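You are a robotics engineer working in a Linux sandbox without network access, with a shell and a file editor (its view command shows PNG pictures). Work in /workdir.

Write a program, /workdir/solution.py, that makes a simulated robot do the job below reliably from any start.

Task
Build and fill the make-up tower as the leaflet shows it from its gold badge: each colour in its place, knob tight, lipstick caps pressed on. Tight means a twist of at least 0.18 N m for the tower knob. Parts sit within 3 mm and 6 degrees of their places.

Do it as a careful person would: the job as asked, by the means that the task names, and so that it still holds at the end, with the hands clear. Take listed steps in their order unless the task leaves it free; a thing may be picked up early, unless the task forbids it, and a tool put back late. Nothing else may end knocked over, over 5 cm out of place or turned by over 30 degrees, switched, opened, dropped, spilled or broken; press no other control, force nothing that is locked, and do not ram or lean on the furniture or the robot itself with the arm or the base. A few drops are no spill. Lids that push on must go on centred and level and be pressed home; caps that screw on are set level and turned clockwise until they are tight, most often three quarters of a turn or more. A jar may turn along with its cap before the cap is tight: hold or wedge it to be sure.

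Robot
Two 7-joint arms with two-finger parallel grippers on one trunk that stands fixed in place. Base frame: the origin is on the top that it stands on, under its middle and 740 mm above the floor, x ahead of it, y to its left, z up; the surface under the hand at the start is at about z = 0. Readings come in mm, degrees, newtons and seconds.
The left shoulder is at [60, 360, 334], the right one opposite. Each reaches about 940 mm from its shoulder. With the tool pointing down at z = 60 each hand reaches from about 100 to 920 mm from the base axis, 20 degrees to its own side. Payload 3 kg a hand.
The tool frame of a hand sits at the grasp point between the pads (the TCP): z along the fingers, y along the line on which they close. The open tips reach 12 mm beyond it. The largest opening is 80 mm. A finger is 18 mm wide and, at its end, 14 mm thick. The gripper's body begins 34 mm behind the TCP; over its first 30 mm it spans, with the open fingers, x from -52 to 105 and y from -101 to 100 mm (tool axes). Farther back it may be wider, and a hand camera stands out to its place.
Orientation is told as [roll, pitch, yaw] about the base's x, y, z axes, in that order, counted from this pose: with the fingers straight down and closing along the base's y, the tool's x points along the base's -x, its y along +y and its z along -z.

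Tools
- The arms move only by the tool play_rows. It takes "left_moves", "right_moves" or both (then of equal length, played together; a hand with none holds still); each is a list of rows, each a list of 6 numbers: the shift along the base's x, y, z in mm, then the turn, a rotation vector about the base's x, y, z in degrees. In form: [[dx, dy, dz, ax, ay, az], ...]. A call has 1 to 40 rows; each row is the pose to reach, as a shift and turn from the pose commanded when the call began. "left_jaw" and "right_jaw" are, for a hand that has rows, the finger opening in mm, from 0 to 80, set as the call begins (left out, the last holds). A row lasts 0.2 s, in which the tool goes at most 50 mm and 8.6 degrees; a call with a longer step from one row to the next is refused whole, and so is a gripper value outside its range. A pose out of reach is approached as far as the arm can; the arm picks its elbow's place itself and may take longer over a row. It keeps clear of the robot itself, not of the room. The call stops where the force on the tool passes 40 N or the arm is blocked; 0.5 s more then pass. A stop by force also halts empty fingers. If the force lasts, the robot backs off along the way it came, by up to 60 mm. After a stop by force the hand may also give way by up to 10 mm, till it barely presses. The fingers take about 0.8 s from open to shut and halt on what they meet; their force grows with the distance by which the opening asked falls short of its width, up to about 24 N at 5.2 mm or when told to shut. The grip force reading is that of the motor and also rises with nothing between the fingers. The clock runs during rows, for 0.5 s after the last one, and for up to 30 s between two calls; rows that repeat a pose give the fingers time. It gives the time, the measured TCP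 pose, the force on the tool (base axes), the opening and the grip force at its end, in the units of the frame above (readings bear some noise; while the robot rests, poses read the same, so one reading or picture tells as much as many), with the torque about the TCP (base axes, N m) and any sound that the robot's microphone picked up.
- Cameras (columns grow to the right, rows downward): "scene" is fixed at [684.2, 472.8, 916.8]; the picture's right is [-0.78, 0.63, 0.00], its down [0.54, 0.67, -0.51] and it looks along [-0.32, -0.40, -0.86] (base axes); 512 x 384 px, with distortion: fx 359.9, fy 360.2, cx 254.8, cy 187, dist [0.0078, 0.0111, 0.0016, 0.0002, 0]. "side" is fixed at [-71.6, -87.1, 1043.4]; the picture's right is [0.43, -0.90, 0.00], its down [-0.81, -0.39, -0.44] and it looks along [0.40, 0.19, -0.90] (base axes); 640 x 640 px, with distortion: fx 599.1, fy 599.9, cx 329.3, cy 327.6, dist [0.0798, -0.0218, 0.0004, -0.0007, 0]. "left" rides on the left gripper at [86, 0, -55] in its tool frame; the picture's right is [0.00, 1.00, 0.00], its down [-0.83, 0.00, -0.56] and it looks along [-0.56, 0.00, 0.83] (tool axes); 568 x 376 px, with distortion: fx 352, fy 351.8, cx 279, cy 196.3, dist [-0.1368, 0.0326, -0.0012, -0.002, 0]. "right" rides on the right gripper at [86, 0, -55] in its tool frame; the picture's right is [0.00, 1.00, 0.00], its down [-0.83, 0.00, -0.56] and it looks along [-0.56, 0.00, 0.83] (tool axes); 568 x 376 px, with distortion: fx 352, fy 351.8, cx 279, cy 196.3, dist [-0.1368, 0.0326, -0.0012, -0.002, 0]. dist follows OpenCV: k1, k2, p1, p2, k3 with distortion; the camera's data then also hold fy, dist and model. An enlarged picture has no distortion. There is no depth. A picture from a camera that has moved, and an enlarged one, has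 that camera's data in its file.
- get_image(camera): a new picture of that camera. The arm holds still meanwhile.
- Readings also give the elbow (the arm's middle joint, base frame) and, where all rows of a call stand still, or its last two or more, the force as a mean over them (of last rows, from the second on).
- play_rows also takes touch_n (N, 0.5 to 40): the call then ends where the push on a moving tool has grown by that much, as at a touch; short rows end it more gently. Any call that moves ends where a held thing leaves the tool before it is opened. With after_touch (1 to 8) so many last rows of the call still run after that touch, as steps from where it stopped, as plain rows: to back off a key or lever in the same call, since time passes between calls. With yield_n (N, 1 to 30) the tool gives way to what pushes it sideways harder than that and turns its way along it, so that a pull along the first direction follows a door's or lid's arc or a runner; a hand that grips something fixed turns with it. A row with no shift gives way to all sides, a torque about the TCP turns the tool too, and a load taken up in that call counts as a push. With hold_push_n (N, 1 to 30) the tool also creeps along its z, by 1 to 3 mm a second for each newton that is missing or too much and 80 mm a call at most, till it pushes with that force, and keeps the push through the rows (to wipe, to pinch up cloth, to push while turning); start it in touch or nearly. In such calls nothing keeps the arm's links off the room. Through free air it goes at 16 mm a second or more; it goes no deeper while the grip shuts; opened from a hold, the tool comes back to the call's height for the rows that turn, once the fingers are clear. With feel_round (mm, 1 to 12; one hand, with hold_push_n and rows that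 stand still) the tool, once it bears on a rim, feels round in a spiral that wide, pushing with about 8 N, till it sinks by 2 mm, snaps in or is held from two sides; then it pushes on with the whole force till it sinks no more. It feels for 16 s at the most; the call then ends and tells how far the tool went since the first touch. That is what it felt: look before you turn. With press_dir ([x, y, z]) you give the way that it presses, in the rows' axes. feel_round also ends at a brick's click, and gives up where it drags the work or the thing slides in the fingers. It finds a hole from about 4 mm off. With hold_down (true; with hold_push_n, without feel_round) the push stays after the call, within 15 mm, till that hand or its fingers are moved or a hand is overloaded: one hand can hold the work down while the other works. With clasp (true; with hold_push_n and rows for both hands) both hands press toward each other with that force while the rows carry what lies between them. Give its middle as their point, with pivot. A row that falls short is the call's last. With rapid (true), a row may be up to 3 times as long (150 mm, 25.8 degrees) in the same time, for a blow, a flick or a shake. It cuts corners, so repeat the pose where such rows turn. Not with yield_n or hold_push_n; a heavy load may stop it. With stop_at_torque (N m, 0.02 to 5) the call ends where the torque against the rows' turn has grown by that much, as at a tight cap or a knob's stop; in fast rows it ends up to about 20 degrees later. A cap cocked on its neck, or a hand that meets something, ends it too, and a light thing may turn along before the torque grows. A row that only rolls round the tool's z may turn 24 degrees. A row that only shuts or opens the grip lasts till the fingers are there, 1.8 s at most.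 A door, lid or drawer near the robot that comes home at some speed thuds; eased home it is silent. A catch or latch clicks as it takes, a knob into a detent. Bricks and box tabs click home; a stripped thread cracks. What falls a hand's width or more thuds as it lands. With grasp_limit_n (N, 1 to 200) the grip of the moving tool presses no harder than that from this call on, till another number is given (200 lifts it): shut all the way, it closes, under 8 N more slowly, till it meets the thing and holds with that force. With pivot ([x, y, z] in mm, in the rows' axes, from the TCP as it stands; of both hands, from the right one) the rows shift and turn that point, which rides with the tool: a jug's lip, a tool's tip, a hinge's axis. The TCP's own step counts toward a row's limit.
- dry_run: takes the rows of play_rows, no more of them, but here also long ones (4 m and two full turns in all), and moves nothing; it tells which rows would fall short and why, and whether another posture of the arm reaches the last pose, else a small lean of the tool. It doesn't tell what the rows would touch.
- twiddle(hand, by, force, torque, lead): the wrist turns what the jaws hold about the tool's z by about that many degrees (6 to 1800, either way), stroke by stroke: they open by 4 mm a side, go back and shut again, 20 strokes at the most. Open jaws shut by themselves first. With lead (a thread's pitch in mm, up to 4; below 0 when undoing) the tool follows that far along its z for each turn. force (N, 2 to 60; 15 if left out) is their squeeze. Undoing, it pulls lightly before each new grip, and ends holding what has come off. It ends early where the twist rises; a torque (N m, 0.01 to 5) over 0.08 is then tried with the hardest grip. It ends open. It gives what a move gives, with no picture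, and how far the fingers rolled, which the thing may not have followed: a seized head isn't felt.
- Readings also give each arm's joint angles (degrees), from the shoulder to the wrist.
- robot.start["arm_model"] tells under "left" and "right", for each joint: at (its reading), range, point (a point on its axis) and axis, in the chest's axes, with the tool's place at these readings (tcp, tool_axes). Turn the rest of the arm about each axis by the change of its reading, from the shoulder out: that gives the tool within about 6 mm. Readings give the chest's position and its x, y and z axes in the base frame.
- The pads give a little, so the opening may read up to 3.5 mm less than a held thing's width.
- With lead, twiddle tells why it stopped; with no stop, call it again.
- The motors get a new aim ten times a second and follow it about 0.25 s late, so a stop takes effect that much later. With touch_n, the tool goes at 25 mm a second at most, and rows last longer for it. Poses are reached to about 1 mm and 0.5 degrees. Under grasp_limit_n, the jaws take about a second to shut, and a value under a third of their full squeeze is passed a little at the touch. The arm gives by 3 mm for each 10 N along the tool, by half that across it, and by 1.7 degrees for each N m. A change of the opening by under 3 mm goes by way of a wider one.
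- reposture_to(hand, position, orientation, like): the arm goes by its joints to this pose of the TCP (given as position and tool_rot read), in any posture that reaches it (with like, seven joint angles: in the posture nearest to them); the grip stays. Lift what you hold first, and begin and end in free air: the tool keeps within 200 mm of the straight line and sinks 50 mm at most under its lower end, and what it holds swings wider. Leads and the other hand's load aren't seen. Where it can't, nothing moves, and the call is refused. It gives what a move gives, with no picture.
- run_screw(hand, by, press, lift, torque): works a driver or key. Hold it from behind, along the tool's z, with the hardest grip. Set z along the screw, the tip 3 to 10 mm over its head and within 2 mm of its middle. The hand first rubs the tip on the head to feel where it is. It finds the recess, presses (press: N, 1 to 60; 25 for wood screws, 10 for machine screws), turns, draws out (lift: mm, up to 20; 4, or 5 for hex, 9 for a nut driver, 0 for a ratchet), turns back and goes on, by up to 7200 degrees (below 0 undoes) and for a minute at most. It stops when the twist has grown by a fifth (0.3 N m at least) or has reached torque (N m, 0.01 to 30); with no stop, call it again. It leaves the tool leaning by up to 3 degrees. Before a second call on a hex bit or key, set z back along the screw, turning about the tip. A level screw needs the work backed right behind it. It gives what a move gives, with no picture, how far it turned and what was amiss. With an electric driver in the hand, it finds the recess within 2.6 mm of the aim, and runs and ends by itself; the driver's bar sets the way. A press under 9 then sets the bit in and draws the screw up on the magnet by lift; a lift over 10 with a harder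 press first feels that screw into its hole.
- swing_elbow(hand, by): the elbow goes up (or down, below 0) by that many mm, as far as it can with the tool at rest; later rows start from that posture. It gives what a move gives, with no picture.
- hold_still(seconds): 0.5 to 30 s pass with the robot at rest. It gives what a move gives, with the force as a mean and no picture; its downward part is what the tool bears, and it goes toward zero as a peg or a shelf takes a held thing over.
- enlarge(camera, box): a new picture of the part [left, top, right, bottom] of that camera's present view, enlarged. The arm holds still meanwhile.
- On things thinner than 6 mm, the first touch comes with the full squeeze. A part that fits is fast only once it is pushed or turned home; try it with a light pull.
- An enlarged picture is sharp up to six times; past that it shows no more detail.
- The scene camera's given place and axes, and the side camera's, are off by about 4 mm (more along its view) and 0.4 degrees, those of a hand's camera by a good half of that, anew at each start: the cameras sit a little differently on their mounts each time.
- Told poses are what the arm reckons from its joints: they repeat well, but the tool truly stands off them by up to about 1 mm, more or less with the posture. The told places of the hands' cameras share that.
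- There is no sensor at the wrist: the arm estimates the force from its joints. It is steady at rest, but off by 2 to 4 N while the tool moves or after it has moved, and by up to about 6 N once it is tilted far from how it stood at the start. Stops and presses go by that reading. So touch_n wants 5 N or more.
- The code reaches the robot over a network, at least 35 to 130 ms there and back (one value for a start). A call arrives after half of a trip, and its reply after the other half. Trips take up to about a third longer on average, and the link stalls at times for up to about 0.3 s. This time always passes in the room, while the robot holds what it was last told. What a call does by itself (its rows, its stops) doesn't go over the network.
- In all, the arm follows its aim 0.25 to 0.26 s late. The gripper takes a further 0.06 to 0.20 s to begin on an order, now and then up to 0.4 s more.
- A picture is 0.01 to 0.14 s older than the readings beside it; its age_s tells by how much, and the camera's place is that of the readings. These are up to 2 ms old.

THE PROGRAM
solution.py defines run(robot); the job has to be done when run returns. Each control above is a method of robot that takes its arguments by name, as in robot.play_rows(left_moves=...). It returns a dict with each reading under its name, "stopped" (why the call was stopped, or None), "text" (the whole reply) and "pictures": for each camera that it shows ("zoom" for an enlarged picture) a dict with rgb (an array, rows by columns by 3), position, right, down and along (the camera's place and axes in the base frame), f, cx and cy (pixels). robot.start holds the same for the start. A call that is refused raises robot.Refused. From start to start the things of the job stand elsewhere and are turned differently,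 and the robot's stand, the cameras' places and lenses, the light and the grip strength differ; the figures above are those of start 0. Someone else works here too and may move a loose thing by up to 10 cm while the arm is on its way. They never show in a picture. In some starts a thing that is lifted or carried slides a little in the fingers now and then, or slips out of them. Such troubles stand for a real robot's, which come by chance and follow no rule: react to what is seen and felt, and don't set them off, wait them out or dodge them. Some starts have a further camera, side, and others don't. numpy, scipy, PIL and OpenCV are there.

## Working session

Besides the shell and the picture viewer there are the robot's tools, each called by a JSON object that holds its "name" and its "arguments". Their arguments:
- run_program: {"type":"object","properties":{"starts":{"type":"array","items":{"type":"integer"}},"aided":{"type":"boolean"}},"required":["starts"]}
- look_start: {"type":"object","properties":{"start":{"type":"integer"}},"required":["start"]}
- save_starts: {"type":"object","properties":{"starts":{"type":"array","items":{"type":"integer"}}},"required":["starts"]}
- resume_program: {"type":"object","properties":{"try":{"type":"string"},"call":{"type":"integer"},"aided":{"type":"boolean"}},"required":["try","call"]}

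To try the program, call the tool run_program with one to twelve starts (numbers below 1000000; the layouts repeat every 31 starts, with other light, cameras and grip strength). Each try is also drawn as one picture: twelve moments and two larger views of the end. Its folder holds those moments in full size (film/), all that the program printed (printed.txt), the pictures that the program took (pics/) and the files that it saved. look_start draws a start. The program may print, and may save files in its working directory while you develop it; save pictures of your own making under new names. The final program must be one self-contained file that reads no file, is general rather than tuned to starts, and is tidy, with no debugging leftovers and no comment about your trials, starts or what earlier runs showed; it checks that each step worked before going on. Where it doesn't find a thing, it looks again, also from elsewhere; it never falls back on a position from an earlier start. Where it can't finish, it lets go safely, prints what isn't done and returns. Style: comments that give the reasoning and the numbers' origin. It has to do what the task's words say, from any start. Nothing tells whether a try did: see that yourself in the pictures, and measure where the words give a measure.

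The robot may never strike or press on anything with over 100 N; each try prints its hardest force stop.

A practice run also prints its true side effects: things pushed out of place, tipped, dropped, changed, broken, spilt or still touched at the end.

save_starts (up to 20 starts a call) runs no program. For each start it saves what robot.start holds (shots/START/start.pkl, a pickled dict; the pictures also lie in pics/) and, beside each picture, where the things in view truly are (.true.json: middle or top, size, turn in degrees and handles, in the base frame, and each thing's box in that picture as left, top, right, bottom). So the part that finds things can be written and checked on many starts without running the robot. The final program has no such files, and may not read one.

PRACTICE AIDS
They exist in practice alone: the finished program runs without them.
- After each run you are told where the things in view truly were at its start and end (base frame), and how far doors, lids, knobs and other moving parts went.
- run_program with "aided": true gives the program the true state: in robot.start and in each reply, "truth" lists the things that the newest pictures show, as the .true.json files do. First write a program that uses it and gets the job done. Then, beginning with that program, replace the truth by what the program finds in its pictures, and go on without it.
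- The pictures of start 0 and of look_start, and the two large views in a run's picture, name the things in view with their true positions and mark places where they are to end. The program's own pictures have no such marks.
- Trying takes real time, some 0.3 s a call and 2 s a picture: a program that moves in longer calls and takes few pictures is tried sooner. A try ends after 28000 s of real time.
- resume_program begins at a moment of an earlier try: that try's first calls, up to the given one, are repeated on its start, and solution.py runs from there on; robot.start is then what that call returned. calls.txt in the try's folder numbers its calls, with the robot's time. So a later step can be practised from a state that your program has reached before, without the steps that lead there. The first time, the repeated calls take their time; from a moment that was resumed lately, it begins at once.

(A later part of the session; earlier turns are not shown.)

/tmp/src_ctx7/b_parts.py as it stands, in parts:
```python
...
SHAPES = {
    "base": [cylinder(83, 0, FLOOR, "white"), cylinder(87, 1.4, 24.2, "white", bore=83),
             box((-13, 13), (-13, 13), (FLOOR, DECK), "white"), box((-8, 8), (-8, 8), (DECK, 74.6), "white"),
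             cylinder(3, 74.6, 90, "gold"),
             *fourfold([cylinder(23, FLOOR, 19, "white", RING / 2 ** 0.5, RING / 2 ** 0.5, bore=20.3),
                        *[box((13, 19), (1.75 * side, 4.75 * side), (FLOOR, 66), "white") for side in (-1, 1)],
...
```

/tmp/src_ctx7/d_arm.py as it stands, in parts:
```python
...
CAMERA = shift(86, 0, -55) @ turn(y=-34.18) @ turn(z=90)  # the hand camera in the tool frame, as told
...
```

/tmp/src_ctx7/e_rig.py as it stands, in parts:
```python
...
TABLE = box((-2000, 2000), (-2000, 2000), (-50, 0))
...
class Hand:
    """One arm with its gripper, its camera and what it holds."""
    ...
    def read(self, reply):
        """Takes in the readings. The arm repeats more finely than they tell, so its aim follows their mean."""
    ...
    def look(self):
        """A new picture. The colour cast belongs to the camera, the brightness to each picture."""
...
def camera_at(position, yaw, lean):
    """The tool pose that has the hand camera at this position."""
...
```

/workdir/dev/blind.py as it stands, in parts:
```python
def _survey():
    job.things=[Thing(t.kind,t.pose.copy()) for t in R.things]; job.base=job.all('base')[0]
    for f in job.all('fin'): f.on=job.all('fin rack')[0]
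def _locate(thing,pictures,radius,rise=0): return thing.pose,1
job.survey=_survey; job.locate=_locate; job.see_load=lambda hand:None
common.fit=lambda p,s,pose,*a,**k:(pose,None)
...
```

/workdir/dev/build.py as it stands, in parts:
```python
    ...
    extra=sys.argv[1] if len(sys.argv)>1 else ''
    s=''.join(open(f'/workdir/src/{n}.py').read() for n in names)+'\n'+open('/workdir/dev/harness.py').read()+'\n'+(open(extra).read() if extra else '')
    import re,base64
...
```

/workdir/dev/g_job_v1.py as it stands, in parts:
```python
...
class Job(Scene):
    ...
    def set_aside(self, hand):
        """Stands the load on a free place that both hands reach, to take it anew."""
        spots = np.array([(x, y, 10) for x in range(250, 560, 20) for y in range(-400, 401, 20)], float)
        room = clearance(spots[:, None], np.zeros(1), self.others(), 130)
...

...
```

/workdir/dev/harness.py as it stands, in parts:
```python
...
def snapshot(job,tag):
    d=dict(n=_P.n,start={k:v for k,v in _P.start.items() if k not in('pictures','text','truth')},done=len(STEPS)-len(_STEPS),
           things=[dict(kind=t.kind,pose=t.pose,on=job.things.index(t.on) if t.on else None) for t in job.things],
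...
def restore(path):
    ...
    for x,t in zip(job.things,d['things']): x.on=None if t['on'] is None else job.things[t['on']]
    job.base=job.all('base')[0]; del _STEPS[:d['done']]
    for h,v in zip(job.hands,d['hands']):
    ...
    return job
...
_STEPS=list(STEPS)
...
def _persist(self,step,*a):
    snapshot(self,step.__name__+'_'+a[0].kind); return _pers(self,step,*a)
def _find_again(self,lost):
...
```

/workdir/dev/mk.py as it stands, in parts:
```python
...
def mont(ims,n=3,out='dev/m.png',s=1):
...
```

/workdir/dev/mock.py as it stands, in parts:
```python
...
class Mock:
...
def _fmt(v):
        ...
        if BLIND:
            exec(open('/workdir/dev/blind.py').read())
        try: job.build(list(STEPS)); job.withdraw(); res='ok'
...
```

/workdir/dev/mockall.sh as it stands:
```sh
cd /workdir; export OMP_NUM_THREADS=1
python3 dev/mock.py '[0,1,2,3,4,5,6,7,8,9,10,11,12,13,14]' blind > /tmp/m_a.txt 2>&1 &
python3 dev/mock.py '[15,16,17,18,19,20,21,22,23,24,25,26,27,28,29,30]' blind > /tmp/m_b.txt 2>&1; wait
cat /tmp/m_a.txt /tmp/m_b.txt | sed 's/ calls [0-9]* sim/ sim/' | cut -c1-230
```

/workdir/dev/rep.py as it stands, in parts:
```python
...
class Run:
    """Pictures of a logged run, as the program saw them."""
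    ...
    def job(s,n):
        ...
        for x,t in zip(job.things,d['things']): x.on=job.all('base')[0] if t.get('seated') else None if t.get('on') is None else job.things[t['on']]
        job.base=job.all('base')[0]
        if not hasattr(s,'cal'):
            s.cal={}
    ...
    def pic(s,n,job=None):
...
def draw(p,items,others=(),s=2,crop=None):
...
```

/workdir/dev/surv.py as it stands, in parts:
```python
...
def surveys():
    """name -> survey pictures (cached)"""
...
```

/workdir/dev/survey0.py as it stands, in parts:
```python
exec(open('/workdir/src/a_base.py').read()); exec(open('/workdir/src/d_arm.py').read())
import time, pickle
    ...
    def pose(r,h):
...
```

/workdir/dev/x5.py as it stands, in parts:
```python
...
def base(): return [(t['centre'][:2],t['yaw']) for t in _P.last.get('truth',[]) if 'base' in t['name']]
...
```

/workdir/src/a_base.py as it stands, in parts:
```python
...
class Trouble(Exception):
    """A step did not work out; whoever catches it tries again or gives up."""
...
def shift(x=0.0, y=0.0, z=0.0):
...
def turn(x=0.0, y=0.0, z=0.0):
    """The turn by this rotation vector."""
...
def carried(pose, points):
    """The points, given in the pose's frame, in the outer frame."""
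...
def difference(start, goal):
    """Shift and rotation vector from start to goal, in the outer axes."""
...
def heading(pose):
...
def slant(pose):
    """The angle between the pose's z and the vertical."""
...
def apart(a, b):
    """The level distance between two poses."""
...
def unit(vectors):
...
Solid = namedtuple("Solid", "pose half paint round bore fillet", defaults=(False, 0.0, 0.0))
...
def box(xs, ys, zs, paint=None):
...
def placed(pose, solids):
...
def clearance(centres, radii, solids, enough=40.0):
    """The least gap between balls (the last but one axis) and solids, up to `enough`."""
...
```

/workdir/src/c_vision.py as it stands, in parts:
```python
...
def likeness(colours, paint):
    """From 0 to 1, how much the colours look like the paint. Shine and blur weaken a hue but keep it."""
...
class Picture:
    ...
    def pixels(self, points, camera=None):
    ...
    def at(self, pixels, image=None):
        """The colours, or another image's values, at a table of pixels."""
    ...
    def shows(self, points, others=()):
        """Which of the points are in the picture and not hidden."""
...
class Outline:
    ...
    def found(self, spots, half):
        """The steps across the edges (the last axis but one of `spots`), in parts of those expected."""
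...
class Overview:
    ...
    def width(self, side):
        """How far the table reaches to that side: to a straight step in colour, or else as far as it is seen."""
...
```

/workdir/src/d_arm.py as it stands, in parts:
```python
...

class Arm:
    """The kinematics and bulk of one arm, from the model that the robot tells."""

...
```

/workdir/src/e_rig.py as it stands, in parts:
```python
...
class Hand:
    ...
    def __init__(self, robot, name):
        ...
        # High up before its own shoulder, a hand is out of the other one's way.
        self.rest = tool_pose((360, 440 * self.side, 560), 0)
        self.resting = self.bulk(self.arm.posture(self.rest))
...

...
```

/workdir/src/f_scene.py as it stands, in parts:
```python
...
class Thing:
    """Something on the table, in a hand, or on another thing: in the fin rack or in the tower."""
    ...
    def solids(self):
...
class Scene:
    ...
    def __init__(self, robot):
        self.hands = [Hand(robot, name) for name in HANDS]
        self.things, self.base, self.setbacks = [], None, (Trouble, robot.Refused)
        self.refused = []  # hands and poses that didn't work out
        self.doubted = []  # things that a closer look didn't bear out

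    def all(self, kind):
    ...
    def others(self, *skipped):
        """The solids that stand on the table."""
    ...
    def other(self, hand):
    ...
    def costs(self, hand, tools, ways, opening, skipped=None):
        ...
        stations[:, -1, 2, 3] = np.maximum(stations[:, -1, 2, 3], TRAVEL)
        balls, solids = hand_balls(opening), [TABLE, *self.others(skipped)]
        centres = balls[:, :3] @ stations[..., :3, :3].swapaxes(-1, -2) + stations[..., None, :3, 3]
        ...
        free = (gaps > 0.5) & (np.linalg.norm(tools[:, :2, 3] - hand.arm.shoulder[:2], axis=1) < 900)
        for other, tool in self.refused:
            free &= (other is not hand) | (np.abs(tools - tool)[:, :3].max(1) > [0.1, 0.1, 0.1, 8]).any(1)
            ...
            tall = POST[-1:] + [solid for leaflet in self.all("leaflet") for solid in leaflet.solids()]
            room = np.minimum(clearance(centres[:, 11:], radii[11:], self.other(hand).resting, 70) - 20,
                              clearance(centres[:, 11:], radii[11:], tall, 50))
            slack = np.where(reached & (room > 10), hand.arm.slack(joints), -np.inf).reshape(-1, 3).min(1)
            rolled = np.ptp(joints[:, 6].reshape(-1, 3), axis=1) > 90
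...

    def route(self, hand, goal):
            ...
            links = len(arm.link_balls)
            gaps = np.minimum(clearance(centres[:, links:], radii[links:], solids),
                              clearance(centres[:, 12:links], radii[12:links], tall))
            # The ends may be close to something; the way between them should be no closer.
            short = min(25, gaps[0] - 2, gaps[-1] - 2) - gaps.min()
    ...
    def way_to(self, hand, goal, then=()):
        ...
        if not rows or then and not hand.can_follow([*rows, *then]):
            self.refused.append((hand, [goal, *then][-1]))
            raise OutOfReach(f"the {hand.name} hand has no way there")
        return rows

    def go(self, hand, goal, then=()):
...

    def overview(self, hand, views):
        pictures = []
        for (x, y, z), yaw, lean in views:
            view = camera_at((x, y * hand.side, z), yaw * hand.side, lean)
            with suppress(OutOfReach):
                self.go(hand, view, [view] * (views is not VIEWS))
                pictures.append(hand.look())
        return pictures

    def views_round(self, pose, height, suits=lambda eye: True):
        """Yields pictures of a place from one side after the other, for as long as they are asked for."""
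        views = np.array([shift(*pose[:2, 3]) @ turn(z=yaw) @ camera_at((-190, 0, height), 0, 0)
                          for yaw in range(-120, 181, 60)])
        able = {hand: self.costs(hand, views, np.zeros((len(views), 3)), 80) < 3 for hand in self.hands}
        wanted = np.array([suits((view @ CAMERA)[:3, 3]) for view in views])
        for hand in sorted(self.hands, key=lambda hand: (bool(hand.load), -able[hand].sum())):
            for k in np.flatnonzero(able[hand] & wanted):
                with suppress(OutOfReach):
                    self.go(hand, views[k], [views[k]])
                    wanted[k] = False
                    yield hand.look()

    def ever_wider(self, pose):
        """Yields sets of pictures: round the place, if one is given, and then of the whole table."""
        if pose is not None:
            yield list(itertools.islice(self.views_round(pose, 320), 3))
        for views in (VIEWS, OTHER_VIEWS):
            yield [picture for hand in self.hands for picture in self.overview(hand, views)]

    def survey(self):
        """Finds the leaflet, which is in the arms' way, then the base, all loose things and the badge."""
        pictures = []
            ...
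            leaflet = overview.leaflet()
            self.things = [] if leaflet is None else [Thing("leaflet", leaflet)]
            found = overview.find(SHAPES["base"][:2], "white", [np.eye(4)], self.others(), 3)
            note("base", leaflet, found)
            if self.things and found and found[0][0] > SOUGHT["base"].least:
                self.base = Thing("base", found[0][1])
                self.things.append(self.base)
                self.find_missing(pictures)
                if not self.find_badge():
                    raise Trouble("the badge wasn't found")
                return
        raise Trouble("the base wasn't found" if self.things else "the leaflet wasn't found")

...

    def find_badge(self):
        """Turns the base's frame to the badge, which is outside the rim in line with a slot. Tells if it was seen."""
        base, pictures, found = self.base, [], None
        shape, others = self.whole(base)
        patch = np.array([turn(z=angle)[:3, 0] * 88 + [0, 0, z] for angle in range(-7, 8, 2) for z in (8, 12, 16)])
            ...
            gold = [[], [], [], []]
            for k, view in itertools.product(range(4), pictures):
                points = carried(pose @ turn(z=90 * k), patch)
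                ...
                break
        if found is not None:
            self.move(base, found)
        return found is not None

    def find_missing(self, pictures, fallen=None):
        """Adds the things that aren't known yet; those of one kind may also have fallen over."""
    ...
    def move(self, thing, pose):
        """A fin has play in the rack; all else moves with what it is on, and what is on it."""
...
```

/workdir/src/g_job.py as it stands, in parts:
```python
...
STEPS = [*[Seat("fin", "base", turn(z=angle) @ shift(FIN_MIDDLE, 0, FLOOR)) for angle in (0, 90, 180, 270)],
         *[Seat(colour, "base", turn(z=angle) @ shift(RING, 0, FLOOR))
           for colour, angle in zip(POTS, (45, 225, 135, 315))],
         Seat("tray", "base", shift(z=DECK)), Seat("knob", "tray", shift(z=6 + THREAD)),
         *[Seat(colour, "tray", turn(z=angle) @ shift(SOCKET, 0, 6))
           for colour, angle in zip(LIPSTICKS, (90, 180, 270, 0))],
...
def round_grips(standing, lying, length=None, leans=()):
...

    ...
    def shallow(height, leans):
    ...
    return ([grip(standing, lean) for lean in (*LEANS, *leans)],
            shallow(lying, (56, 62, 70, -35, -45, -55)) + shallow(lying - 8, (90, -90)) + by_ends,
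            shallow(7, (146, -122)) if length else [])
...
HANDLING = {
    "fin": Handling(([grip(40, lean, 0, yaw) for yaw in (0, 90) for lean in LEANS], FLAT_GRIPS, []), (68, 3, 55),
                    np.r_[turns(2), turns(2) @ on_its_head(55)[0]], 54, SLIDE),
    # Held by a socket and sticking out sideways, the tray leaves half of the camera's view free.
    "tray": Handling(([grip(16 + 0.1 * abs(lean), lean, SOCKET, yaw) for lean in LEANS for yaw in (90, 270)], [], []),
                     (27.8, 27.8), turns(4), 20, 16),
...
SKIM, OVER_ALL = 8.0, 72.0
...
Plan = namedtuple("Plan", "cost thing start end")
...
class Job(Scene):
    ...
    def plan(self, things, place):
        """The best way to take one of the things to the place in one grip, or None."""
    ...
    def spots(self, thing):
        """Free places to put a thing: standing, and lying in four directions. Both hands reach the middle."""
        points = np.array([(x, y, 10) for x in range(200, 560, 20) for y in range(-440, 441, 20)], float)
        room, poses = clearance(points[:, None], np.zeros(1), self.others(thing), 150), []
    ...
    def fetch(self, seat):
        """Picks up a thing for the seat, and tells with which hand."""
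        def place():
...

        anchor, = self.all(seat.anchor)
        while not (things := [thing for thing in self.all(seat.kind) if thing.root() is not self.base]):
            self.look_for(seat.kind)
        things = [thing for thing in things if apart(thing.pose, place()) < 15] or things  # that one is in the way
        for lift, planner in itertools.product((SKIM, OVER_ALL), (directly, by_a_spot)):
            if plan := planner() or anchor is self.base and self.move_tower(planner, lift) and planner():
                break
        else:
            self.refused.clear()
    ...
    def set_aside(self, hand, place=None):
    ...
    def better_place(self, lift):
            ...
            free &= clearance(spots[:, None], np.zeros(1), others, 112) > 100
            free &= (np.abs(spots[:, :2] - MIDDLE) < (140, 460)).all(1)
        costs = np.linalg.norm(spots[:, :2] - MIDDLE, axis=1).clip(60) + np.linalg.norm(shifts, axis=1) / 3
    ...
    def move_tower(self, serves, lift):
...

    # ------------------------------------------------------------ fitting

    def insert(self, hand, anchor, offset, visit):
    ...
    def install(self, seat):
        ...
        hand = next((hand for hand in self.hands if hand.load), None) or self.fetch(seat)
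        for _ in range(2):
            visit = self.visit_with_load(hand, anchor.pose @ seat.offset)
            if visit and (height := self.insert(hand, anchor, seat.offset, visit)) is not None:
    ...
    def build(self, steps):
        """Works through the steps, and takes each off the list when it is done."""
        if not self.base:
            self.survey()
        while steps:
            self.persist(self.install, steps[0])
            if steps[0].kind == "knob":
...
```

```bash
cd /workdir; rm -rf /tmp/src_ctx8; cp -r src /tmp/src_ctx8; python3 - <<'E'
import re
def sub(f,a,b,c=1):
    s=open(f).read(); assert s.count(a)>=1,(f,a); assert c!=1 or s.count(a)==1,(f,a,s.count(a)); open(f,'w').write(s.replace(a,b))
f='src/f_scene.py'
sub(f,'''        self.things, self.base, self.setbacks = [], None, (Trouble, robot.Refused)
        self.refused = []  # hands and poses that didn't work out
''','''        self.things, self.walls, self.base, self.setbacks = [], [], None, (Trouble, robot.Refused)
        self.refused, self.blocked = [], []  # hands and poses that didn't work out, or where something was in the way
''')
sub(f,'''[TABLE, *self.others(skipped)]''','''[TABLE, *self.walls, *self.others(skipped)]''')
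sub(f,'''        for other, tool in self.refused:''','''        for other, tool in self.refused + self.blocked:''')
sub(f,'''            room = np.minimum(clearance(centres[:, 11:], radii[11:], self.other(hand).resting, 70) - 20,
                              clearance(centres[:, 11:], radii[11:], tall, 50))
''','''            room = np.min([clearance(centres[:, FOREARM:], radii[FOREARM:], self.other(hand).resting, 70) - 20,
                           clearance(centres[:, FOREARM:], radii[FOREARM:], tall, 50),
                           clearance(centres[:, UPPER_ARM:], radii[UPPER_ARM:], self.walls, 70) - 10], 0)
''')
sub(f,'''            gaps = np.minimum(clearance(centres[:, links:], radii[links:], solids),
                              clearance(centres[:, 12:links], radii[12:links], tall))
''','''            gaps = np.min([clearance(centres[:, links:], radii[links:], solids),
                           clearance(centres[:, FOREARM + 1:links], radii[FOREARM + 1:links], tall),
                           clearance(centres[:, UPPER_ARM:], radii[UPPER_ARM:], self.walls) + 10], 0)
''')
sub(f,'''            self.refused.append((hand, [goal, *then][-1]))
            raise Trouble(f"the {hand.name} hand didn't arrive ({stopped})")''','''            self.blocked.append((hand, [goal, *then][-1]))
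            raise Trouble(f"the {hand.name} hand didn't arrive ({stopped})")''')
s=open(f).read()
a=s.index('    def overview(self, hand, views):'); b=s.index('    def ever_wider(self, pose):')
s=s[:a]+'''    def overview(self, hand, views):
        views = np.array([camera_at((x, y * hand.side, z), yaw * hand.side, lean) for (x, y, z), yaw, lean in views])
        pictures = []
        for view in views[np.isfinite(self.costs(hand, views, np.zeros((len(views), 3)), 80))]:
            with suppress(OutOfReach):
                self.go(hand, view, [view])
                pictures.append(hand.look())
        return pictures

    def views_round(self, pose, height, suits=lambda eye: True):
        """Yields pictures of a place from ever new sides, for as long as they are asked for."""
        scales, yaws = np.array(list(itertools.product((1, 1.5), range(0, 360, 30)))).T
        views = np.array([shift(*pose[:2, 3]) @ turn(z=yaw) @ camera_at((-190 * scale, 0, height * scale), 0, 0)
                          for scale, yaw in zip(scales, yaws)])
        costs = np.array([self.costs(hand, views, np.zeros((len(views), 3)), 80) for hand in self.hands])
        costs[(costs > 4) | [not suits((view @ CAMERA)[:3, 3]) for view in views]] = np.inf
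        costs += 6 * scales + [[9 * bool(hand.load)] for hand in self.hands]
        while np.isfinite(costs).any():
            h, k = np.unravel_index(costs.argmin(), costs.shape)
            costs[h, k] = np.inf
            with suppress(OutOfReach):
                self.go(self.hands[h], views[k], [views[k]])
                angles = np.abs((yaws - yaws[k] + 180) % 360 - 180)
                costs += np.where(angles > 0, np.maximum(90 - angles, 0) / 15, np.inf)
                costs[1 - h] += 1
                yield self.hands[h].look()

'''+s[b:]
open(f,'w').write(s)
sub(f,'''        """Finds the leaflet, which is in the arms' way, then the base, all loose things and the badge."""''','''        """Finds the leaflet and the walls, which are in the arms' way, then the base and all loose things."""''')
sub(f,'''            self.things = [] if leaflet is None else [Thing("leaflet", leaflet)]
''','''            self.things = [] if leaflet is None else [Thing("leaflet", leaflet)]
            # A wall may stand 125 beyond each end of the table and 180 behind the leaflet's foot; 35 are kept spare.
            self.walls = [box((-2000, 2000), (side * (overview.width(side) + 90), side * 2000), (0, 2000))
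                          for side in (-1, 1)]
            self.walls += [box((thing.pose[0, 3] + 145, 2000), (-2000, 2000), (0, 2000)) for thing in self.things]
''')
sub(f,'''                self.find_missing(pictures)
                if not self.find_badge():
                    raise Trouble("the badge wasn't found")
                return
''','''                return self.find_missing(pictures)
''')
sub(f,'''        if found is not None:
            self.move(base, found)
        return found is not None
''','''        self.move(base, pose if found is None else found)
        return found is not None
''')
sub(f,'''        base, pictures, found = self.base, [], None
''','''        base, pose, pictures, found = self.base, self.base.pose, [], None
''')
f='src/d_arm.py'
sub(f,'''class Arm:
''','''UPPER_ARM, FOREARM = 3, 11  # the numbers of their first balls


class Arm:
''')
f='src/e_rig.py'
sub(f,'(360, 440 * self.side, 560)','(360, 410 * self.side, 560)')
f='src/g_job.py'
sub(f,'for y in range(-440, 441, 20)]','for y in range(-400, 401, 20)]')
sub(f,'< (140, 460)).all(1)','< (140, 350)).all(1)')
sub(f,'''        if not self.base:
            self.survey()
''','''        if not self.base:
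            self.survey()
            self.persist(self.orient)
''')
sub(f,'''    # ------------------------------------------------------------ fitting
''','''    def orient(self):
        """Tells whether the badge is found. It may face where no camera gets to, so if not, the base is turned."""
        if self.find_badge():
            return True
        before = self.base.pose
        if not self.move_tower(lambda: abs(difference(before, self.base.pose)[5]) > 80 and Plan(0, *[None] * 3), SKIM):
            raise Trouble("the badge wasn't found")
        return False

    # ------------------------------------------------------------ fitting
''')
sub('dev/harness.py',"step.__name__+'_'+a[0].kind","step.__name__+'_'+(a[0].kind if a else '')")
sub('dev/harness.py',"done=len(STEPS)-len(_STEPS),","done=len(STEPS)-len(_STEPS),walls=[tuple(w) for w in job.walls],")
sub('dev/harness.py',"del _STEPS[:d['done']]","del _STEPS[:d['done']]; job.walls=[Solid(*w) for w in d.get('walls',[])]")
sub('dev/rep.py',"        job.base=job.all('base')[0]\n","        job.base=job.all('base')[0]; job.walls=[Solid(*w) for w in d.get('walls',[])]\n")
sub('dev/blind.py',"job.survey=_survey;","job.orient=lambda:True; job.survey=_survey;")
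sub('dev/blind.py',"    for f in job.all('fin')","    e=max(448,max(-t.pose[1,3] for t in R.things)+35); job.walls=[box((-2000,2000),(-e-90,-2000),(0,2000)),box((-2000,2000),(max(552,max(t.pose[1,3] for t in R.things)+35)+90,2000),(0,2000)),box((job.all('leaflet')[0].pose[0,3]+145,2000),(-2000,2000),(0,2000))]\n    for f in job.all('fin')")
E
(bash dev/mockall.sh > /tmp/mockall.txt 2>&1 &) ; grep -nE "DROP|TROUB|plan|red|orange|purple|pink" runs/029_start54/notes.txt | tail -42 | cut -c1-220; ls runs/029_start54/state* | tail -12
```

```text
76:126 DROPPED black <345.3 639.9 79.9|45.4 s0.2> stopped in row 5 (left hand): the held thing left the tool; the commanded pose is now the measured one None
77:126 TROUBLE Lost("the black pot isn't where it was")
79:136 plan directly black left <362.8 632.3 0.0|0.1> 22.0 0.99 3.1 53.2 [0.00 0.00 1.00]
92:154 plan directly yellow left <373.8 569.1 0.0|-0.3> 22.0 0.91 8.1 53.2 [0.00 0.00 1.00]
115:189 plan directly green right <220.7 386.8 0.0|0.0> 30.0 2.44 3.5 53.2 [0.00 0.00 1.00]
119:198 DROPPED green <221.8 386.5 80.0|-15.0> stopped in row 5 (right hand): the held thing left the tool; the commanded pose is now the measured one None
120:198 TROUBLE Lost("the green pot isn't where it was")
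124:221 plan directly green right <227.4 365.4 0.0|0.4> 30.0 2.31 3.5 53.2 [0.00 0.00 1.00]
137:239 plan directly blue left <119.8 484.6 0.0|1.6> 45.0 3.1 2.96 53.2 [0.34 0.62 0.71]
150:258 plan directly tray left <567.6 459.8 0.0|55.8> 0.00 1.40 3.7 41.8 [0.00 0.00 1.00]
161:276 plan directly knob right <138.7 76.1 0.0|1.2> 0.00 0.84 1.03 40 [0.00 0.00 1.00]
215:387 plan by_a_spot purple left <151.0 265.2 0.0|0.5> 45.0 5.3 1.04 34 [-0.18 -0.68 0.71]
216:388 TROUBLE OutOfReach('the left hand has no way there')
217:388 plan by_a_spot purple left <151.0 265.2 0.0|0.5> 45.0 6.0 1.04 28 [0.19 -0.68 0.71]
218:389 TROUBLE OutOfReach('the left hand has no way there')
219:389 plan by_a_spot purple right <151.0 265.2 0.0|0.5> 30.0 7.9 1.15 28 [0.13 -0.48 0.87]
220:393 locate purple [0.86 2.04 -0.37 0.00 0.00 0.02] 0.68
221:395 locate purple [-0.10 0.00 -0.34 0.00 0.00 0.03] 0.70
224:400 DROPPED purple <362.2 -248.7 179.7|-151.5 s1.5> stopped in row 25 (right hand): the held thing left the tool; the commanded pose is now the measured one thud, thud
225:400 TROUBLE Lost("the purple lipstick isn't where it was")
226:411 purple [[0.64 <387.5 -148.7 10.0|82.8 s90.0>] [0.10 <414.5 -163.2 0.0|0.1>] [0.03 <447.5 -164.5 0.0|0.1>]]
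227:411 TROUBLE Lost("the purple lipstick can't be gripped")
228:424 purple [[0.49 <388.0 -149.7 10.0|84.3 s90.0>] [0.01 <437.7 -137.9 0.0|0.1>]]
229:424 TROUBLE Lost("the purple lipstick can't be gripped")
230:435 purple [[0.35 <388.0 -149.6 10.0|84.5 s90.0>] [0.00 <436.9 -133.1 0.0|-0.1>]]
231:435 TROUBLE Lost("the purple lipstick can't be gripped")
232:446 purple [[0.20 <388.0 -149.9 10.0|84.7 s90.0>] [0.01 <446.4 -161.9 0.0|0.0>]]
233:446 TROUBLE Lost("the purple lipstick can't be gripped")
234:456 TROUBLE Trouble("the right hand didn't arrive (stopped in row 9 (right hand): the arm was blocked (forearm on something outside); the commanded pose is now the measured one)")
236:479 purple [[0.08 <387.3 -149.2 10.0|84.1 s90.0>] [0.06 <403.0 -165.2 0.0|0.0>] [0.04 <449.2 -155.2 0.0|0.1>]]
237:498 TROUBLE Trouble("the right hand didn't arrive (stopped in row 5 (right hand): the force on the tool passed its limit at 40 N (the readings are from after the stop); the commanded pose is now the measured one)")
238:520 purple [[0.09 <387.2 -149.4 10.0|83.7 s90.0>] [0.07 <402.3 -165.5 0.0|0.0>] [0.03 <449.3 -154.9 0.0|0.1>]]
239:539 TROUBLE Trouble("the right hand didn't arrive (stopped in row 5 (right hand): the force on the tool passed its limit at 64 N (the readings are from after the stop); the commanded pose is now the measured one)")
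240:561 purple [[0.08 <387.0 -149.5 10.0|84.0 s90.0>] [0.05 <388.9 -145.7 0.0|0.1>] [0.03 <448.9 -155.1 0.0|0.1>]]
241:580 TROUBLE Trouble("the right hand didn't arrive (stopped in row 5 (right hand): the force on the tool passed its limit at 72 N (the readings are from after the stop); the commanded pose is now the measured one)")
242:602 purple [[0.08 <387.3 -149.5 10.0|83.9 s90.0>] [0.06 <388.9 -146.8 0.0|0.0>] [0.04 <448.9 -157.0 0.0|0.2>]]
243:621 TROUBLE Trouble("the right hand didn't arrive (stopped in row 5 (right hand): the force on the tool passed its limit at 40 N (the readings are from after the stop); the commanded pose is now the measured one)")
244:643 purple [[0.08 <387.1 -149.3 10.0|84.0 s90.0>] [0.07 <388.2 -146.9 0.0|0.0>] [0.03 <449.1 -156.7 0.0|0.1>]]
245:662 TROUBLE Trouble("the right hand didn't arrive (stopped in row 5 (right hand): the force on the tool passed its limit at 40 N (the readings are from after the stop); the commanded pose is now the measured one)")
246:684 purple [[0.08 <387.1 -149.4 10.0|83.9 s90.0>] [0.06 <387.8 -150.0 0.0|0.0>] [0.04 <449.2 -156.4 0.0|0.1>]]
247:703 TROUBLE Trouble("the right hand didn't arrive (stopped in row 5 (right hand): the force on the tool passed its limit at 40 N (the readings are from after the stop); the commanded pose is now the measured one)")
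248:703 STOPPED the right hand didn't arrive (stopped in row 5 (right hand): the force on the tool passed its limit at 40 N (the readings are from after the stop); the commanded pose is now the measured one)
runs/029_start54/state_0173_install_green.pkl
runs/029_start54/state_0198_lost10.pkl
runs/029_start54/state_0239_install_blue.pkl
runs/029_start54/state_0258_install_tray.pkl
runs/029_start54/state_0276_install_knob.pkl
runs/029_start54/state_0295_tighten_knob.pkl
runs/029_start54/state_0387_install_purple.pkl
runs/029_start54/state_0400_lost14.pkl
runs/029_start54/state_0411_lost21.pkl
runs/029_start54/state_0424_lost21.pkl
runs/029_start54/state_0435_lost21.pkl
runs/029_start54/state_0446_lost21.pkl
```

```bash
cd /workdir; cat > dev/t41.py <<'E'
import sys; sys.path.insert(0,'/workdir/dev')
from rep import *
R=Run('029_start54'); job=R.job(411)
for t in job.things: print(t.kind,np.round(t.pose[:3,3]),round(heading(t.pose)),round(slant(t.pose)),t.on and t.on.kind)
ns=[n for n,(name,k,r) in R.C.items() if name=='get_image' and 400<n<=411]
mont([draw(R.pic(n,job),[],s=1) for n in ns],3)
E
OMP_NUM_THREADS=1 python3 dev/t41.py
```

```text
leaflet [584. 120.   0.] -8 0 None
base [364. 144.   0.] -24 0 None
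tray [364. 144.  70.] -24 0 base
fin rack [335. 417.   0.] 65 0 None
fin [408. 125.  14.] -24 0 base
fin [384. 188.  14.] 66 0 base
fin [321. 164.  14.] 156 0 base
fin [345. 100.  14.] -114 0 base
wooden rack [259. -40.   0.] 90 0 None
yellow [315. 125.  14.] -159 0 base
blue [384.  95.  14.] -69 0 base
red [ 75. -19.   0.] 0 0 None
orange [512.  58.   0.] 0 0 None
pink [192. 286.   0.] 0 0 None
knob [364. 144.  76.] -24 0 tray
cap [422.  35.   0.] 0 0 None
cap [ 425. -115.    0.] 1 0 None
cap [202. 240.   0.] 1 0 None
cap [109. -87.   0.] 1 0 None
black [414. 163.  14.] 21 0 base
green [345. 194.  14.] 111 0 base
purple [ 388. -149.   10.] 83 90 None
```

View /workdir/dev/m.png

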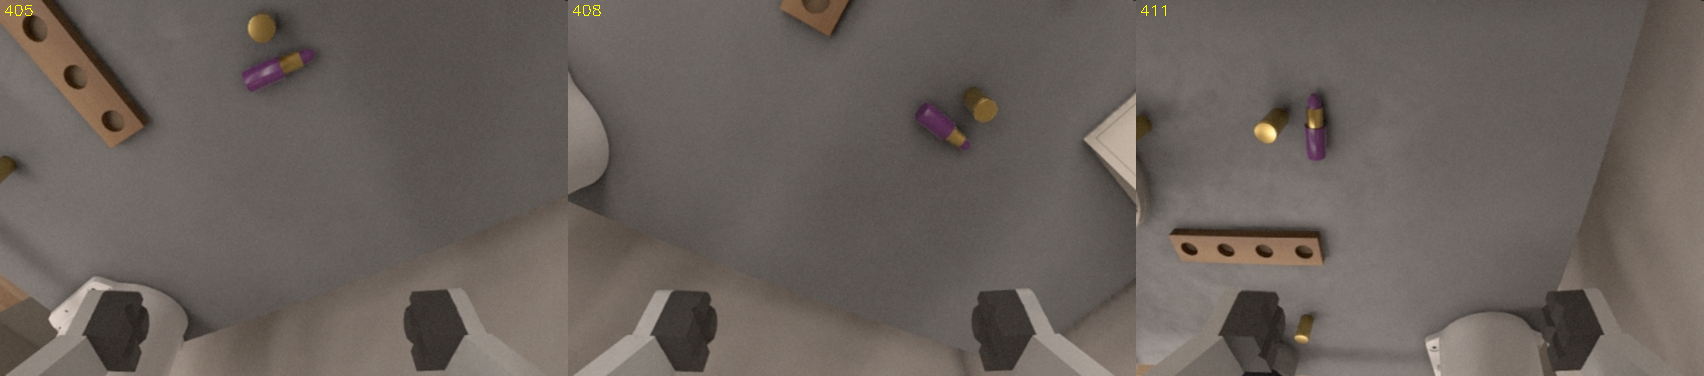

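```bash
cd /workdir; cat > /tmp/sub.py <<'E'
def sub(f,a,b,c=1):
    f='/workdir/'+f; s=open(f).read(); assert s.count(a)>=1,(f,a); assert c!=1 or s.count(a)==1,(f,a,s.count(a)); open(f,'w').write(s.replace(a,b))
E
python3 - <<'E'
import sys; sys.path.insert(0,'/tmp')
from sub import sub
f='src/g_job.py'
sub(f,'''            shallow(lying, (56, 62, 70, -35, -45, -55)) + shallow(lying - 8, (90, -90)) + by_ends,''',
'''            [*shallow(lying, (56, 62, 70, -35, -45, -55)), *shallow(lying - 8, (90, -90)), *shallow(8, (90, -90)),
             *by_ends],''')
sub(f,'''        """Picks up a thing for the seat, and tells with which hand."""''','''        """Picks up a thing for the seat, or else one that is in its way, and tells with which hand."""''')
sub(f,'''        anchor, = self.all(seat.anchor)
        while not (things''','''        def by_clearing():
            gaps = {thing: apart(thing.pose, things[0].pose) for thing in self.things
                    if thing.kind in HANDLING and not thing.on and thing not in things}
            return next(filter(None, (self.plan([thing], spot) for thing in sorted(gaps, key=gaps.get) if gaps[thing] < 130
                                      for spot in self.spots(thing) if apart(spot, things[0].pose) > 130)), None)

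        anchor, = self.all(seat.anchor)
        while not (things''')
sub(f,'''        for lift, planner in itertools.product((SKIM, OVER_ALL), (directly, by_a_spot)):
            if plan := planner() or anchor is self.base and self.move_tower(planner, lift) and planner():
                break
''','''        for planner, lift in ((directly, SKIM), (by_a_spot, SKIM), (directly, OVER_ALL), (by_a_spot, OVER_ALL),
                              (by_clearing, 0)):
            if plan := planner() or lift and anchor is self.base and self.move_tower(planner, lift) and planner():
                break
''')
sub(f,'''        for _ in range(2):
            visit = self.visit_with_load''','''        if hand.load.kind != seat.kind:
            self.set_aside(hand)
            return False
        for _ in range(2):
            visit = self.visit_with_load''')
E
cat > dev/t42.py <<'E'
import sys; sys.path.insert(0,'/workdir/dev')
from rep import *
import common
from mock import _fmt
R=Run('029_start54'); job=R.job(411)
job.walls=[box((-2000,2000),(-538,-2000),(0,2000))]
common.note=lambda *a: print(*[_fmt(x) for x in a])
job.way_to=lambda *a:None
def g(*a): raise SystemExit
job.grasp=g
t=time.time()
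try: job.fetch(STEPS[10])
except SystemExit: print(time.time()-t)
HANDLING['purple'].grips[1][-2:]=[]
try: job.fetch(STEPS[10])
except SystemExit: print(time.time()-t)
E
OMP_NUM_THREADS=1 python3 dev/t42.py; cat /tmp/m_a.txt /tmp/m_b.txt | cut -c1-200
```

```text
plan by_a_spot purple left <387.5 -148.7 10.0|82.8 s90.0> 90.0 2.01 3.3 34 [0.00 0.00 1.00]
10.473511219024658
plan by_clearing purple left <425.0 -115.1 0.0|0.7> 15.0 1.06 2.06 34.6 [0.00 0.00 1.00]
70.99714756011963
0 ok calls 461 sim 593 cpu 75 ['41 dry right [233. 169. 148.] [  59.   17.   19.  141.   35.   -9. -216.]']
15 ok calls 515 sim 683 cpu 97 ['10 left short [313. 385.  63.] [  -9.   -0.    9.  172.   65.   17. -152.]', '12 left short [313. 381. 129.] [ -75.  -83.   84.  172.   89.   97. -155.]', '14 left sho
```

```bash
cd /workdir; cat > dev/t43.py <<'E'
import sys; sys.path.insert(0,'/workdir/dev')
import mock; from mock import *
import common
mock.BLIND=False
for n in eval(sys.argv[1]):
    R=Mock(n); common.note=lambda *a: print(R.n,*[mock._fmt(x) for x in a]) if a[0] in('badge','width','TOWER','TROUBLE') else None
    job=Job(R); Hand.calibrate=lambda s,p:None
    job.survey(); job.persist(job.orient); print(n,difference(job.base.pose,R.base.pose).round(1),R.n,R.warn)
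E
OMP_NUM_THREADS=1 timeout 550 python3 dev/t43.py '[13,7]'
```

```text
32 width -1 428.0 0.00 788.0 0.00
32 width 1 780.0 0.00 808.0 0.00
39 badge <143.0 -167.0 0.0|7.0> [0.00 0.30 0.30 0.30] 0.81
42 badge <143.0 -167.0 0.0|7.0> [0.00 0.00 0.30 0.30] 0.81
45 badge <143.0 -167.0 0.0|7.0> [0.00 0.00 0.30 0.30] 0.81
48 badge <143.0 -167.0 0.0|7.0> [0.00 0.00 0.30 0.30] 0.81
48 TOWER right 7.9 8.0 <143.0 -167.0 0.0|7.0> <143.0 -167.0 0.0|97.0> 30.0
50 TROUBLE OutOfReach('the right hand has no way there')
56 badge <143.0 -167.0 0.0|7.0> [0.00 0.30 0.30 0.30] 0.81
59 badge <143.0 -167.0 0.0|7.0> [0.00 0.00 0.30 0.30] 0.81
62 badge <143.0 -167.0 0.0|7.0> [0.00 0.00 0.30 0.30] 0.81
65 badge <143.0 -167.0 0.0|7.0> [0.00 0.00 0.30 0.30] 0.81
65 TROUBLE Trouble("the badge wasn't found")
71 badge <143.0 -167.0 0.0|7.0> [0.00 0.30 0.30 0.30] 0.81
74 badge <143.0 -167.0 0.0|7.0> [0.00 0.00 0.30 0.30] 0.81
77 badge <143.0 -167.0 0.0|7.0> [0.00 0.00 0.30 0.30] 0.81
80 badge <143.0 -167.0 0.0|7.0> [0.00 0.00 0.30 0.30] 0.81
80 TROUBLE Trouble("the badge wasn't found")
86 badge <143.0 -167.0 0.0|7.0> [0.00 0.30 0.30 0.30] 0.81
89 badge <143.0 -167.0 0.0|7.0> [0.00 0.00 0.30 0.30] 0.81
92 badge <143.0 -167.0 0.0|7.0> [0.00 0.00 0.30 0.30] 0.81
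95 badge <143.0 -167.0 0.0|7.0> [0.00 0.00 0.30 0.30] 0.81
95 TROUBLE Trouble("the badge wasn't found")
101 badge <143.0 -167.0 0.0|7.0> [0.00 0.30 0.30 0.30] 0.81
104 badge <143.0 -167.0 0.0|7.0> [0.00 0.00 0.30 0.30] 0.81
107 badge <143.0 -167.0 0.0|7.0> [0.00 0.00 0.30 0.30] 0.81
110 badge <143.0 -167.0 0.0|7.0> [0.00 0.00 0.30 0.30] 0.81
110 TROUBLE Trouble("the badge wasn't found")
116 badge <143.0 -167.0 0.0|7.0> [0.00 0.30 0.30 0.30] 0.81
119 badge <143.0 -167.0 0.0|7.0> [0.00 0.00 0.30 0.30] 0.81
122 badge <143.0 -167.0 0.0|7.0> [0.00 0.00 0.30 0.30] 0.81
125 badge <143.0 -167.0 0.0|7.0> [0.00 0.00 0.30 0.30] 0.81
125 TROUBLE Trouble("the badge wasn't found")
131 badge <143.0 -167.0 0.0|7.0> [0.00 0.30 0.30 0.30] 0.81
134 badge <143.0 -167.0 0.0|7.0> [0.00 0.00 0.30 0.30] 0.81
137 badge <143.0 -167.0 0.0|7.0> [0.00 0.00 0.30 0.30] 0.81
140 badge <143.0 -167.0 0.0|7.0> [0.00 0.00 0.30 0.30] 0.81
140 TROUBLE Trouble("the badge wasn't found")
146 badge <143.0 -167.0 0.0|7.0> [0.00 0.30 0.30 0.30] 0.81
149 badge <143.0 -167.0 0.0|7.0> [0.00 0.00 0.30 0.30] 0.81
152 badge <143.0 -167.0 0.0|7.0> [0.00 0.00 0.30 0.30] 0.81
155 badge <143.0 -167.0 0.0|7.0> [0.00 0.00 0.30 0.30] 0.81
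155 TROUBLE Trouble("the badge wasn't found")
161 badge <143.0 -167.0 0.0|7.0> [0.00 0.30 0.30 0.30] 0.81
164 badge <143.0 -167.0 0.0|7.0> [0.00 0.00 0.30 0.30] 0.81
167 badge <143.0 -167.0 0.0|7.0> [0.00 0.00 0.30 0.30] 0.81
170 badge <143.0 -167.0 0.0|7.0> [0.00 0.00 0.30 0.30] 0.81
170 TROUBLE Trouble("the badge wasn't found")
176 badge <143.0 -167.0 0.0|7.0> [0.00 0.30 0.30 0.30] 0.81
179 badge <143.0 -167.0 0.0|7.0> [0.00 0.00 0.30 0.30] 0.81
182 badge <143.0 -167.0 0.0|7.0> [0.00 0.00 0.30 0.30] 0.81
185 badge <143.0 -167.0 0.0|7.0> [0.00 0.00 0.30 0.30] 0.81
185 TROUBLE Trouble("the badge wasn't found")
191 badge <143.0 -167.0 0.0|7.0> [0.00 0.30 0.30 0.30] 0.81
194 badge <143.0 -167.0 0.0|7.0> [0.00 0.00 0.30 0.30] 0.81
197 badge <143.0 -167.0 0.0|7.0> [0.00 0.00 0.30 0.30] 0.81
200 badge <143.0 -167.0 0.0|7.0> [0.00 0.00 0.30 0.30] 0.81
200 TROUBLE Trouble("the badge wasn't found")
206 badge <143.0 -167.0 0.0|7.0> [0.00 0.30 0.30 0.30] 0.81
209 badge <143.0 -167.0 0.0|7.0> [0.00 0.00 0.30 0.30] 0.81
212 badge <143.0 -167.0 0.0|7.0> [0.00 0.00 0.30 0.30] 0.81
215 badge <143.0 -167.0 0.0|7.0> [0.00 0.00 0.30 0.30] 0.81
215 TROUBLE Trouble("the badge wasn't found")
221 badge <143.0 -167.0 0.0|7.0> [0.00 0.30 0.30 0.30] 0.81
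224 badge <143.0 -167.0 0.0|7.0> [0.00 0.00 0.30 0.30] 0.81
227 badge <143.0 -167.0 0.0|7.0> [0.00 0.00 0.30 0.30] 0.81
230 badge <143.0 -167.0 0.0|7.0> [0.00 0.00 0.30 0.30] 0.81
230 TROUBLE Trouble("the badge wasn't found")Traceback (most recent call last):
  File "/workdir/dev/t43.py", line 8, in <module>
    job.survey(); job.persist(job.orient); print(n,difference(job.base.pose,R.base.pose).round(1),R.n,R.warn)
                  ~~~~~~~~~~~^^^^^^^^^^^^
  File "/workdir/src/g_job.py", line 480, in persist
    raise Trouble(reason)
common.Trouble: the badge wasn't found
```

```bash
cd /workdir; python3 - <<'E'
import sys; sys.path.insert(0,'/tmp')
from sub import sub
f='src/g_job.py'
sub(f,'''            self.survey()
            self.persist(self.orient)
''','''            self.persist(self.orient, self.survey())
''')
sub(f,'''    def orient(self):
        """Tells whether the badge is found. It may face where no camera gets to, so if not, the base is turned."""
        if self.find_badge():
            return True
        before = self.base.pose
        if not self.move_tower(lambda: abs(difference(before, self.base.pose)[5]) > 80 and Plan(0, *[None] * 3), SKIM):
            raise Trouble("the badge wasn't found")
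        return False
''','''    def orient(self, pictures):
        """Tells whether the badge is found. It may face where no camera gets to, so if not, the base is turned."""
        def turned():
            return abs(difference(before, self.base.pose)[5]) > 80 and Plan(0, self.base, None, None)

        if self.find_badge(pictures):
            return True
        before = self.base.pose
        pictures.clear()
        if not self.move_tower(turned, SKIM) and not self.move_tower(turned, OVER_ALL):
            raise Trouble("the badge wasn't found")
        return False
''')
f='src/f_scene.py'
sub(f,'''                return self.find_missing(pictures)
''','''                self.find_missing(pictures)
                return pictures
''')
sub(f,'''    def find_badge(self):''','''    def find_badge(self, earlier):''')
sub(f,'''                self.find_badge()
''','''                self.find_badge(pictures)
''')
sub(f,'''itertools.product(range(4), pictures):''','''itertools.product(range(4), [*earlier, *pictures]):''')
sub('dev/harness.py',"(a[0].kind if a else '')","getattr(a[0],'kind','')")
sub('dev/blind.py',"job.orient=lambda:True","job.orient=lambda p:True")
sub('dev/t43.py',"job.survey(); job.persist(job.orient)","job.persist(job.orient,job.survey())")
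E
cat > dev/t44.py <<'E'
import sys; sys.path.insert(0,'/workdir/dev')
from surv import *
L=pickle.load(open('/workdir/dev/layouts.pkl','rb'))
patch = np.array([turn(z=angle)[:3, 0] * 88 + [0, 0, z] for angle in range(-7, 8, 2) for z in (8, 12, 16)])
for name,P in surveys().items():
    n=int(name.split('start')[1])%31
    from mock import Mock
    R=Mock(n); pose=R.base.pose; others=R.solids(R.base); shape=SHAPES['base']
    gold=[[],[],[],[]]
    for k,view in itertools.product(range(4),P):
        points = carried(pose @ turn(z=90 * k), patch)
        shown = view.shows(points, others + placed(pose, shape))
        f=unit(view.camera[:3, 3] - points[0]) @ (pose @ turn(z=90 * k))[:3, 0]
        if f > 0.2 and shown.mean() > 0.4:
            gold[k].append('%.2f@%.2f'%(likeness(view.at(view.pixels(points[shown])[None]), "gold").mean(),f))
    print(name,n,*[' '.join(g) for g in gold],sep=' | ')
E
OMP_NUM_THREADS=1 python3 dev/t44.py;  cat /tmp/m_a.txt /tmp/m_b.txt | cut -c1-200
```

```text
021_start0 | 0 |  | 0.00@0.52 0.00@0.27 0.00@0.64 | 0.00@0.30 0.00@0.23 0.00@0.22 | 0.00@0.36 0.00@0.55
021_start1 | 1 |  | 0.02@0.48 0.00@0.59 |  | 0.00@0.49 0.00@0.59
021_start12 | 12 |  | 0.00@0.32 0.00@0.50 0.00@0.20 |  | 0.00@0.22
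021_start4 | 4 | 0.95@0.42 | 0.00@0.34 0.00@0.28 | 0.00@0.54 | 
021_start5 | 5 |  | 0.00@0.43 0.00@0.58 |  | 0.00@0.52 0.00@0.60
021_start8 | 8 | 0.97@0.44 0.99@0.60 |  | 0.00@0.51 | 
025_start0 | 0 |  | 0.00@0.52 0.00@0.27 0.00@0.64 | 0.00@0.30 0.00@0.23 0.00@0.22 | 0.00@0.36 0.00@0.55
025_start1 | 1 |  | 0.02@0.48 0.00@0.59 |  | 0.00@0.49 0.00@0.59
025_start4 | 4 | 0.95@0.42 | 0.00@0.34 0.00@0.28 | 0.00@0.54 | 
025_start5 | 5 |  | 0.00@0.43 0.00@0.58 |  | 0.00@0.52 0.00@0.60
029_start37 | 6 | 0.94@0.46 0.44@0.26 0.99@0.63 | 0.00@0.27 0.00@0.28 0.00@0.32 0.00@0.29 | 0.00@0.41 0.00@0.56 | 
029_start38 | 7 |  | 0.00@0.29 | 0.00@0.20 | 0.00@0.28 0.00@0.45
029_start41 | 10 |  | 0.00@0.47 |  | 0.00@0.49 0.00@0.62
029_start44 | 13 | 0.96@0.37 | 0.00@0.36 0.00@0.34 | 0.00@0.36 0.00@0.47 | 
029_start50 | 19 |  | 0.17@0.60 0.00@0.26 |  | 0.00@0.32
029_start54 | 23 |  |  | 0.00@0.25 | 0.00@0.21
0 ok calls 461 sim 593 cpu 75 ['41 dry right [233. 169. 148.] [  59.   17.   19.  141.   35.   -9. -216.]']
1 ok calls 443 sim 576 cpu 61 []
2 ok calls 472 sim 615 cpu 71 []
3 ok calls 480 sim 612 cpu 132 []
4 ok calls 465 sim 587 cpu 83 ['287 right short [ 300. -435.   59.] [-82.  -0.  68. 172.  53.  19.  23.]']
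5 ok calls 442 sim 567 cpu 74 []
6 ok calls 458 sim 603 cpu 64 []
7   File "/workdir/src/g_job.py", line 462, in persist TypeError: <lambda>() missing 1 required positional argument: 'p' calls 0 sim 0 cpu 0 []
8   File "/workdir/src/g_job.py", line 462, in persist TypeError: <lambda>() missing 1 required positional argument: 'p' calls 0 sim 0 cpu 0 []
9   File "/workdir/src/g_job.py", line 462, in persist TypeError: <lambda>() missing 1 required positional argument: 'p' calls 0 sim 0 cpu 0 []
10   File "/workdir/src/g_job.py", line 462, in persist TypeError: <lambda>() missing 1 required positional argument: 'p' calls 0 sim 0 cpu 0 []
11   File "/workdir/src/g_job.py", line 462, in persist TypeError: <lambda>() missing 1 required positional argument: 'p' calls 0 sim 0 cpu 0 []
12   File "/workdir/src/g_job.py", line 462, in persist TypeError: <lambda>() missing 1 required positional argument: 'p' calls 0 sim 0 cpu 0 []
13   File "/workdir/src/g_job.py", line 462, in persist TypeError: <lambda>() missing 1 required positional argument: 'p' calls 0 sim 0 cpu 0 []
14   File "/workdir/src/g_job.py", line 462, in persist TypeError: <lambda>() missing 1 required positional argument: 'p' calls 0 sim 0 cpu 0 []
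15 ok calls 515 sim 683 cpu 97 ['10 left short [313. 385.  63.] [  -9.   -0.    9.  172.   65.   17. -152.]', '12 left short [313. 381. 129.] [ -75.  -83.   84.  172.   89.   97. -155.]', '14 left sho
16 ok calls 440 sim 558 cpu 43 []
17 ok calls 470 sim 607 cpu 72 []
18 ok calls 435 sim 541 cpu 75 []
19 ok calls 479 sim 626 cpu 124 ['58 dry left [193. 291.  46.] [-25.  22.  69. 172. -70.  63.  12.]']
20 ok calls 447 sim 562 cpu 74 ['81 left short [201. 486.  57.] [-32.   0.  -5. 172. -19.  37.  -5.]', '89 left short [213. 481.  77.] [ 27. -12. -63. 172. -39.  46.   1.]']
21 ok calls 444 sim 579 cpu 61 []
```

```bash
cd /workdir; pkill -f mock.py; sleep 1; OMP_NUM_THREADS=1 timeout 400 python3 dev/t43.py '[13]' | tail -5; python3 dev/build.py; (bash dev/mockall.sh > /tmp/mockall.txt 2>&1 &)
```

```text
32 width -1 428.0 0.00 788.0 0.00
32 width 1 780.0 0.00 808.0 0.00
39 badge <143.0 -167.0 0.0|7.0> [0.00 0.00 0.30 0.99] 0.81
13 [ 0. -0.  0.  0.  0. -0.] 39 []
```

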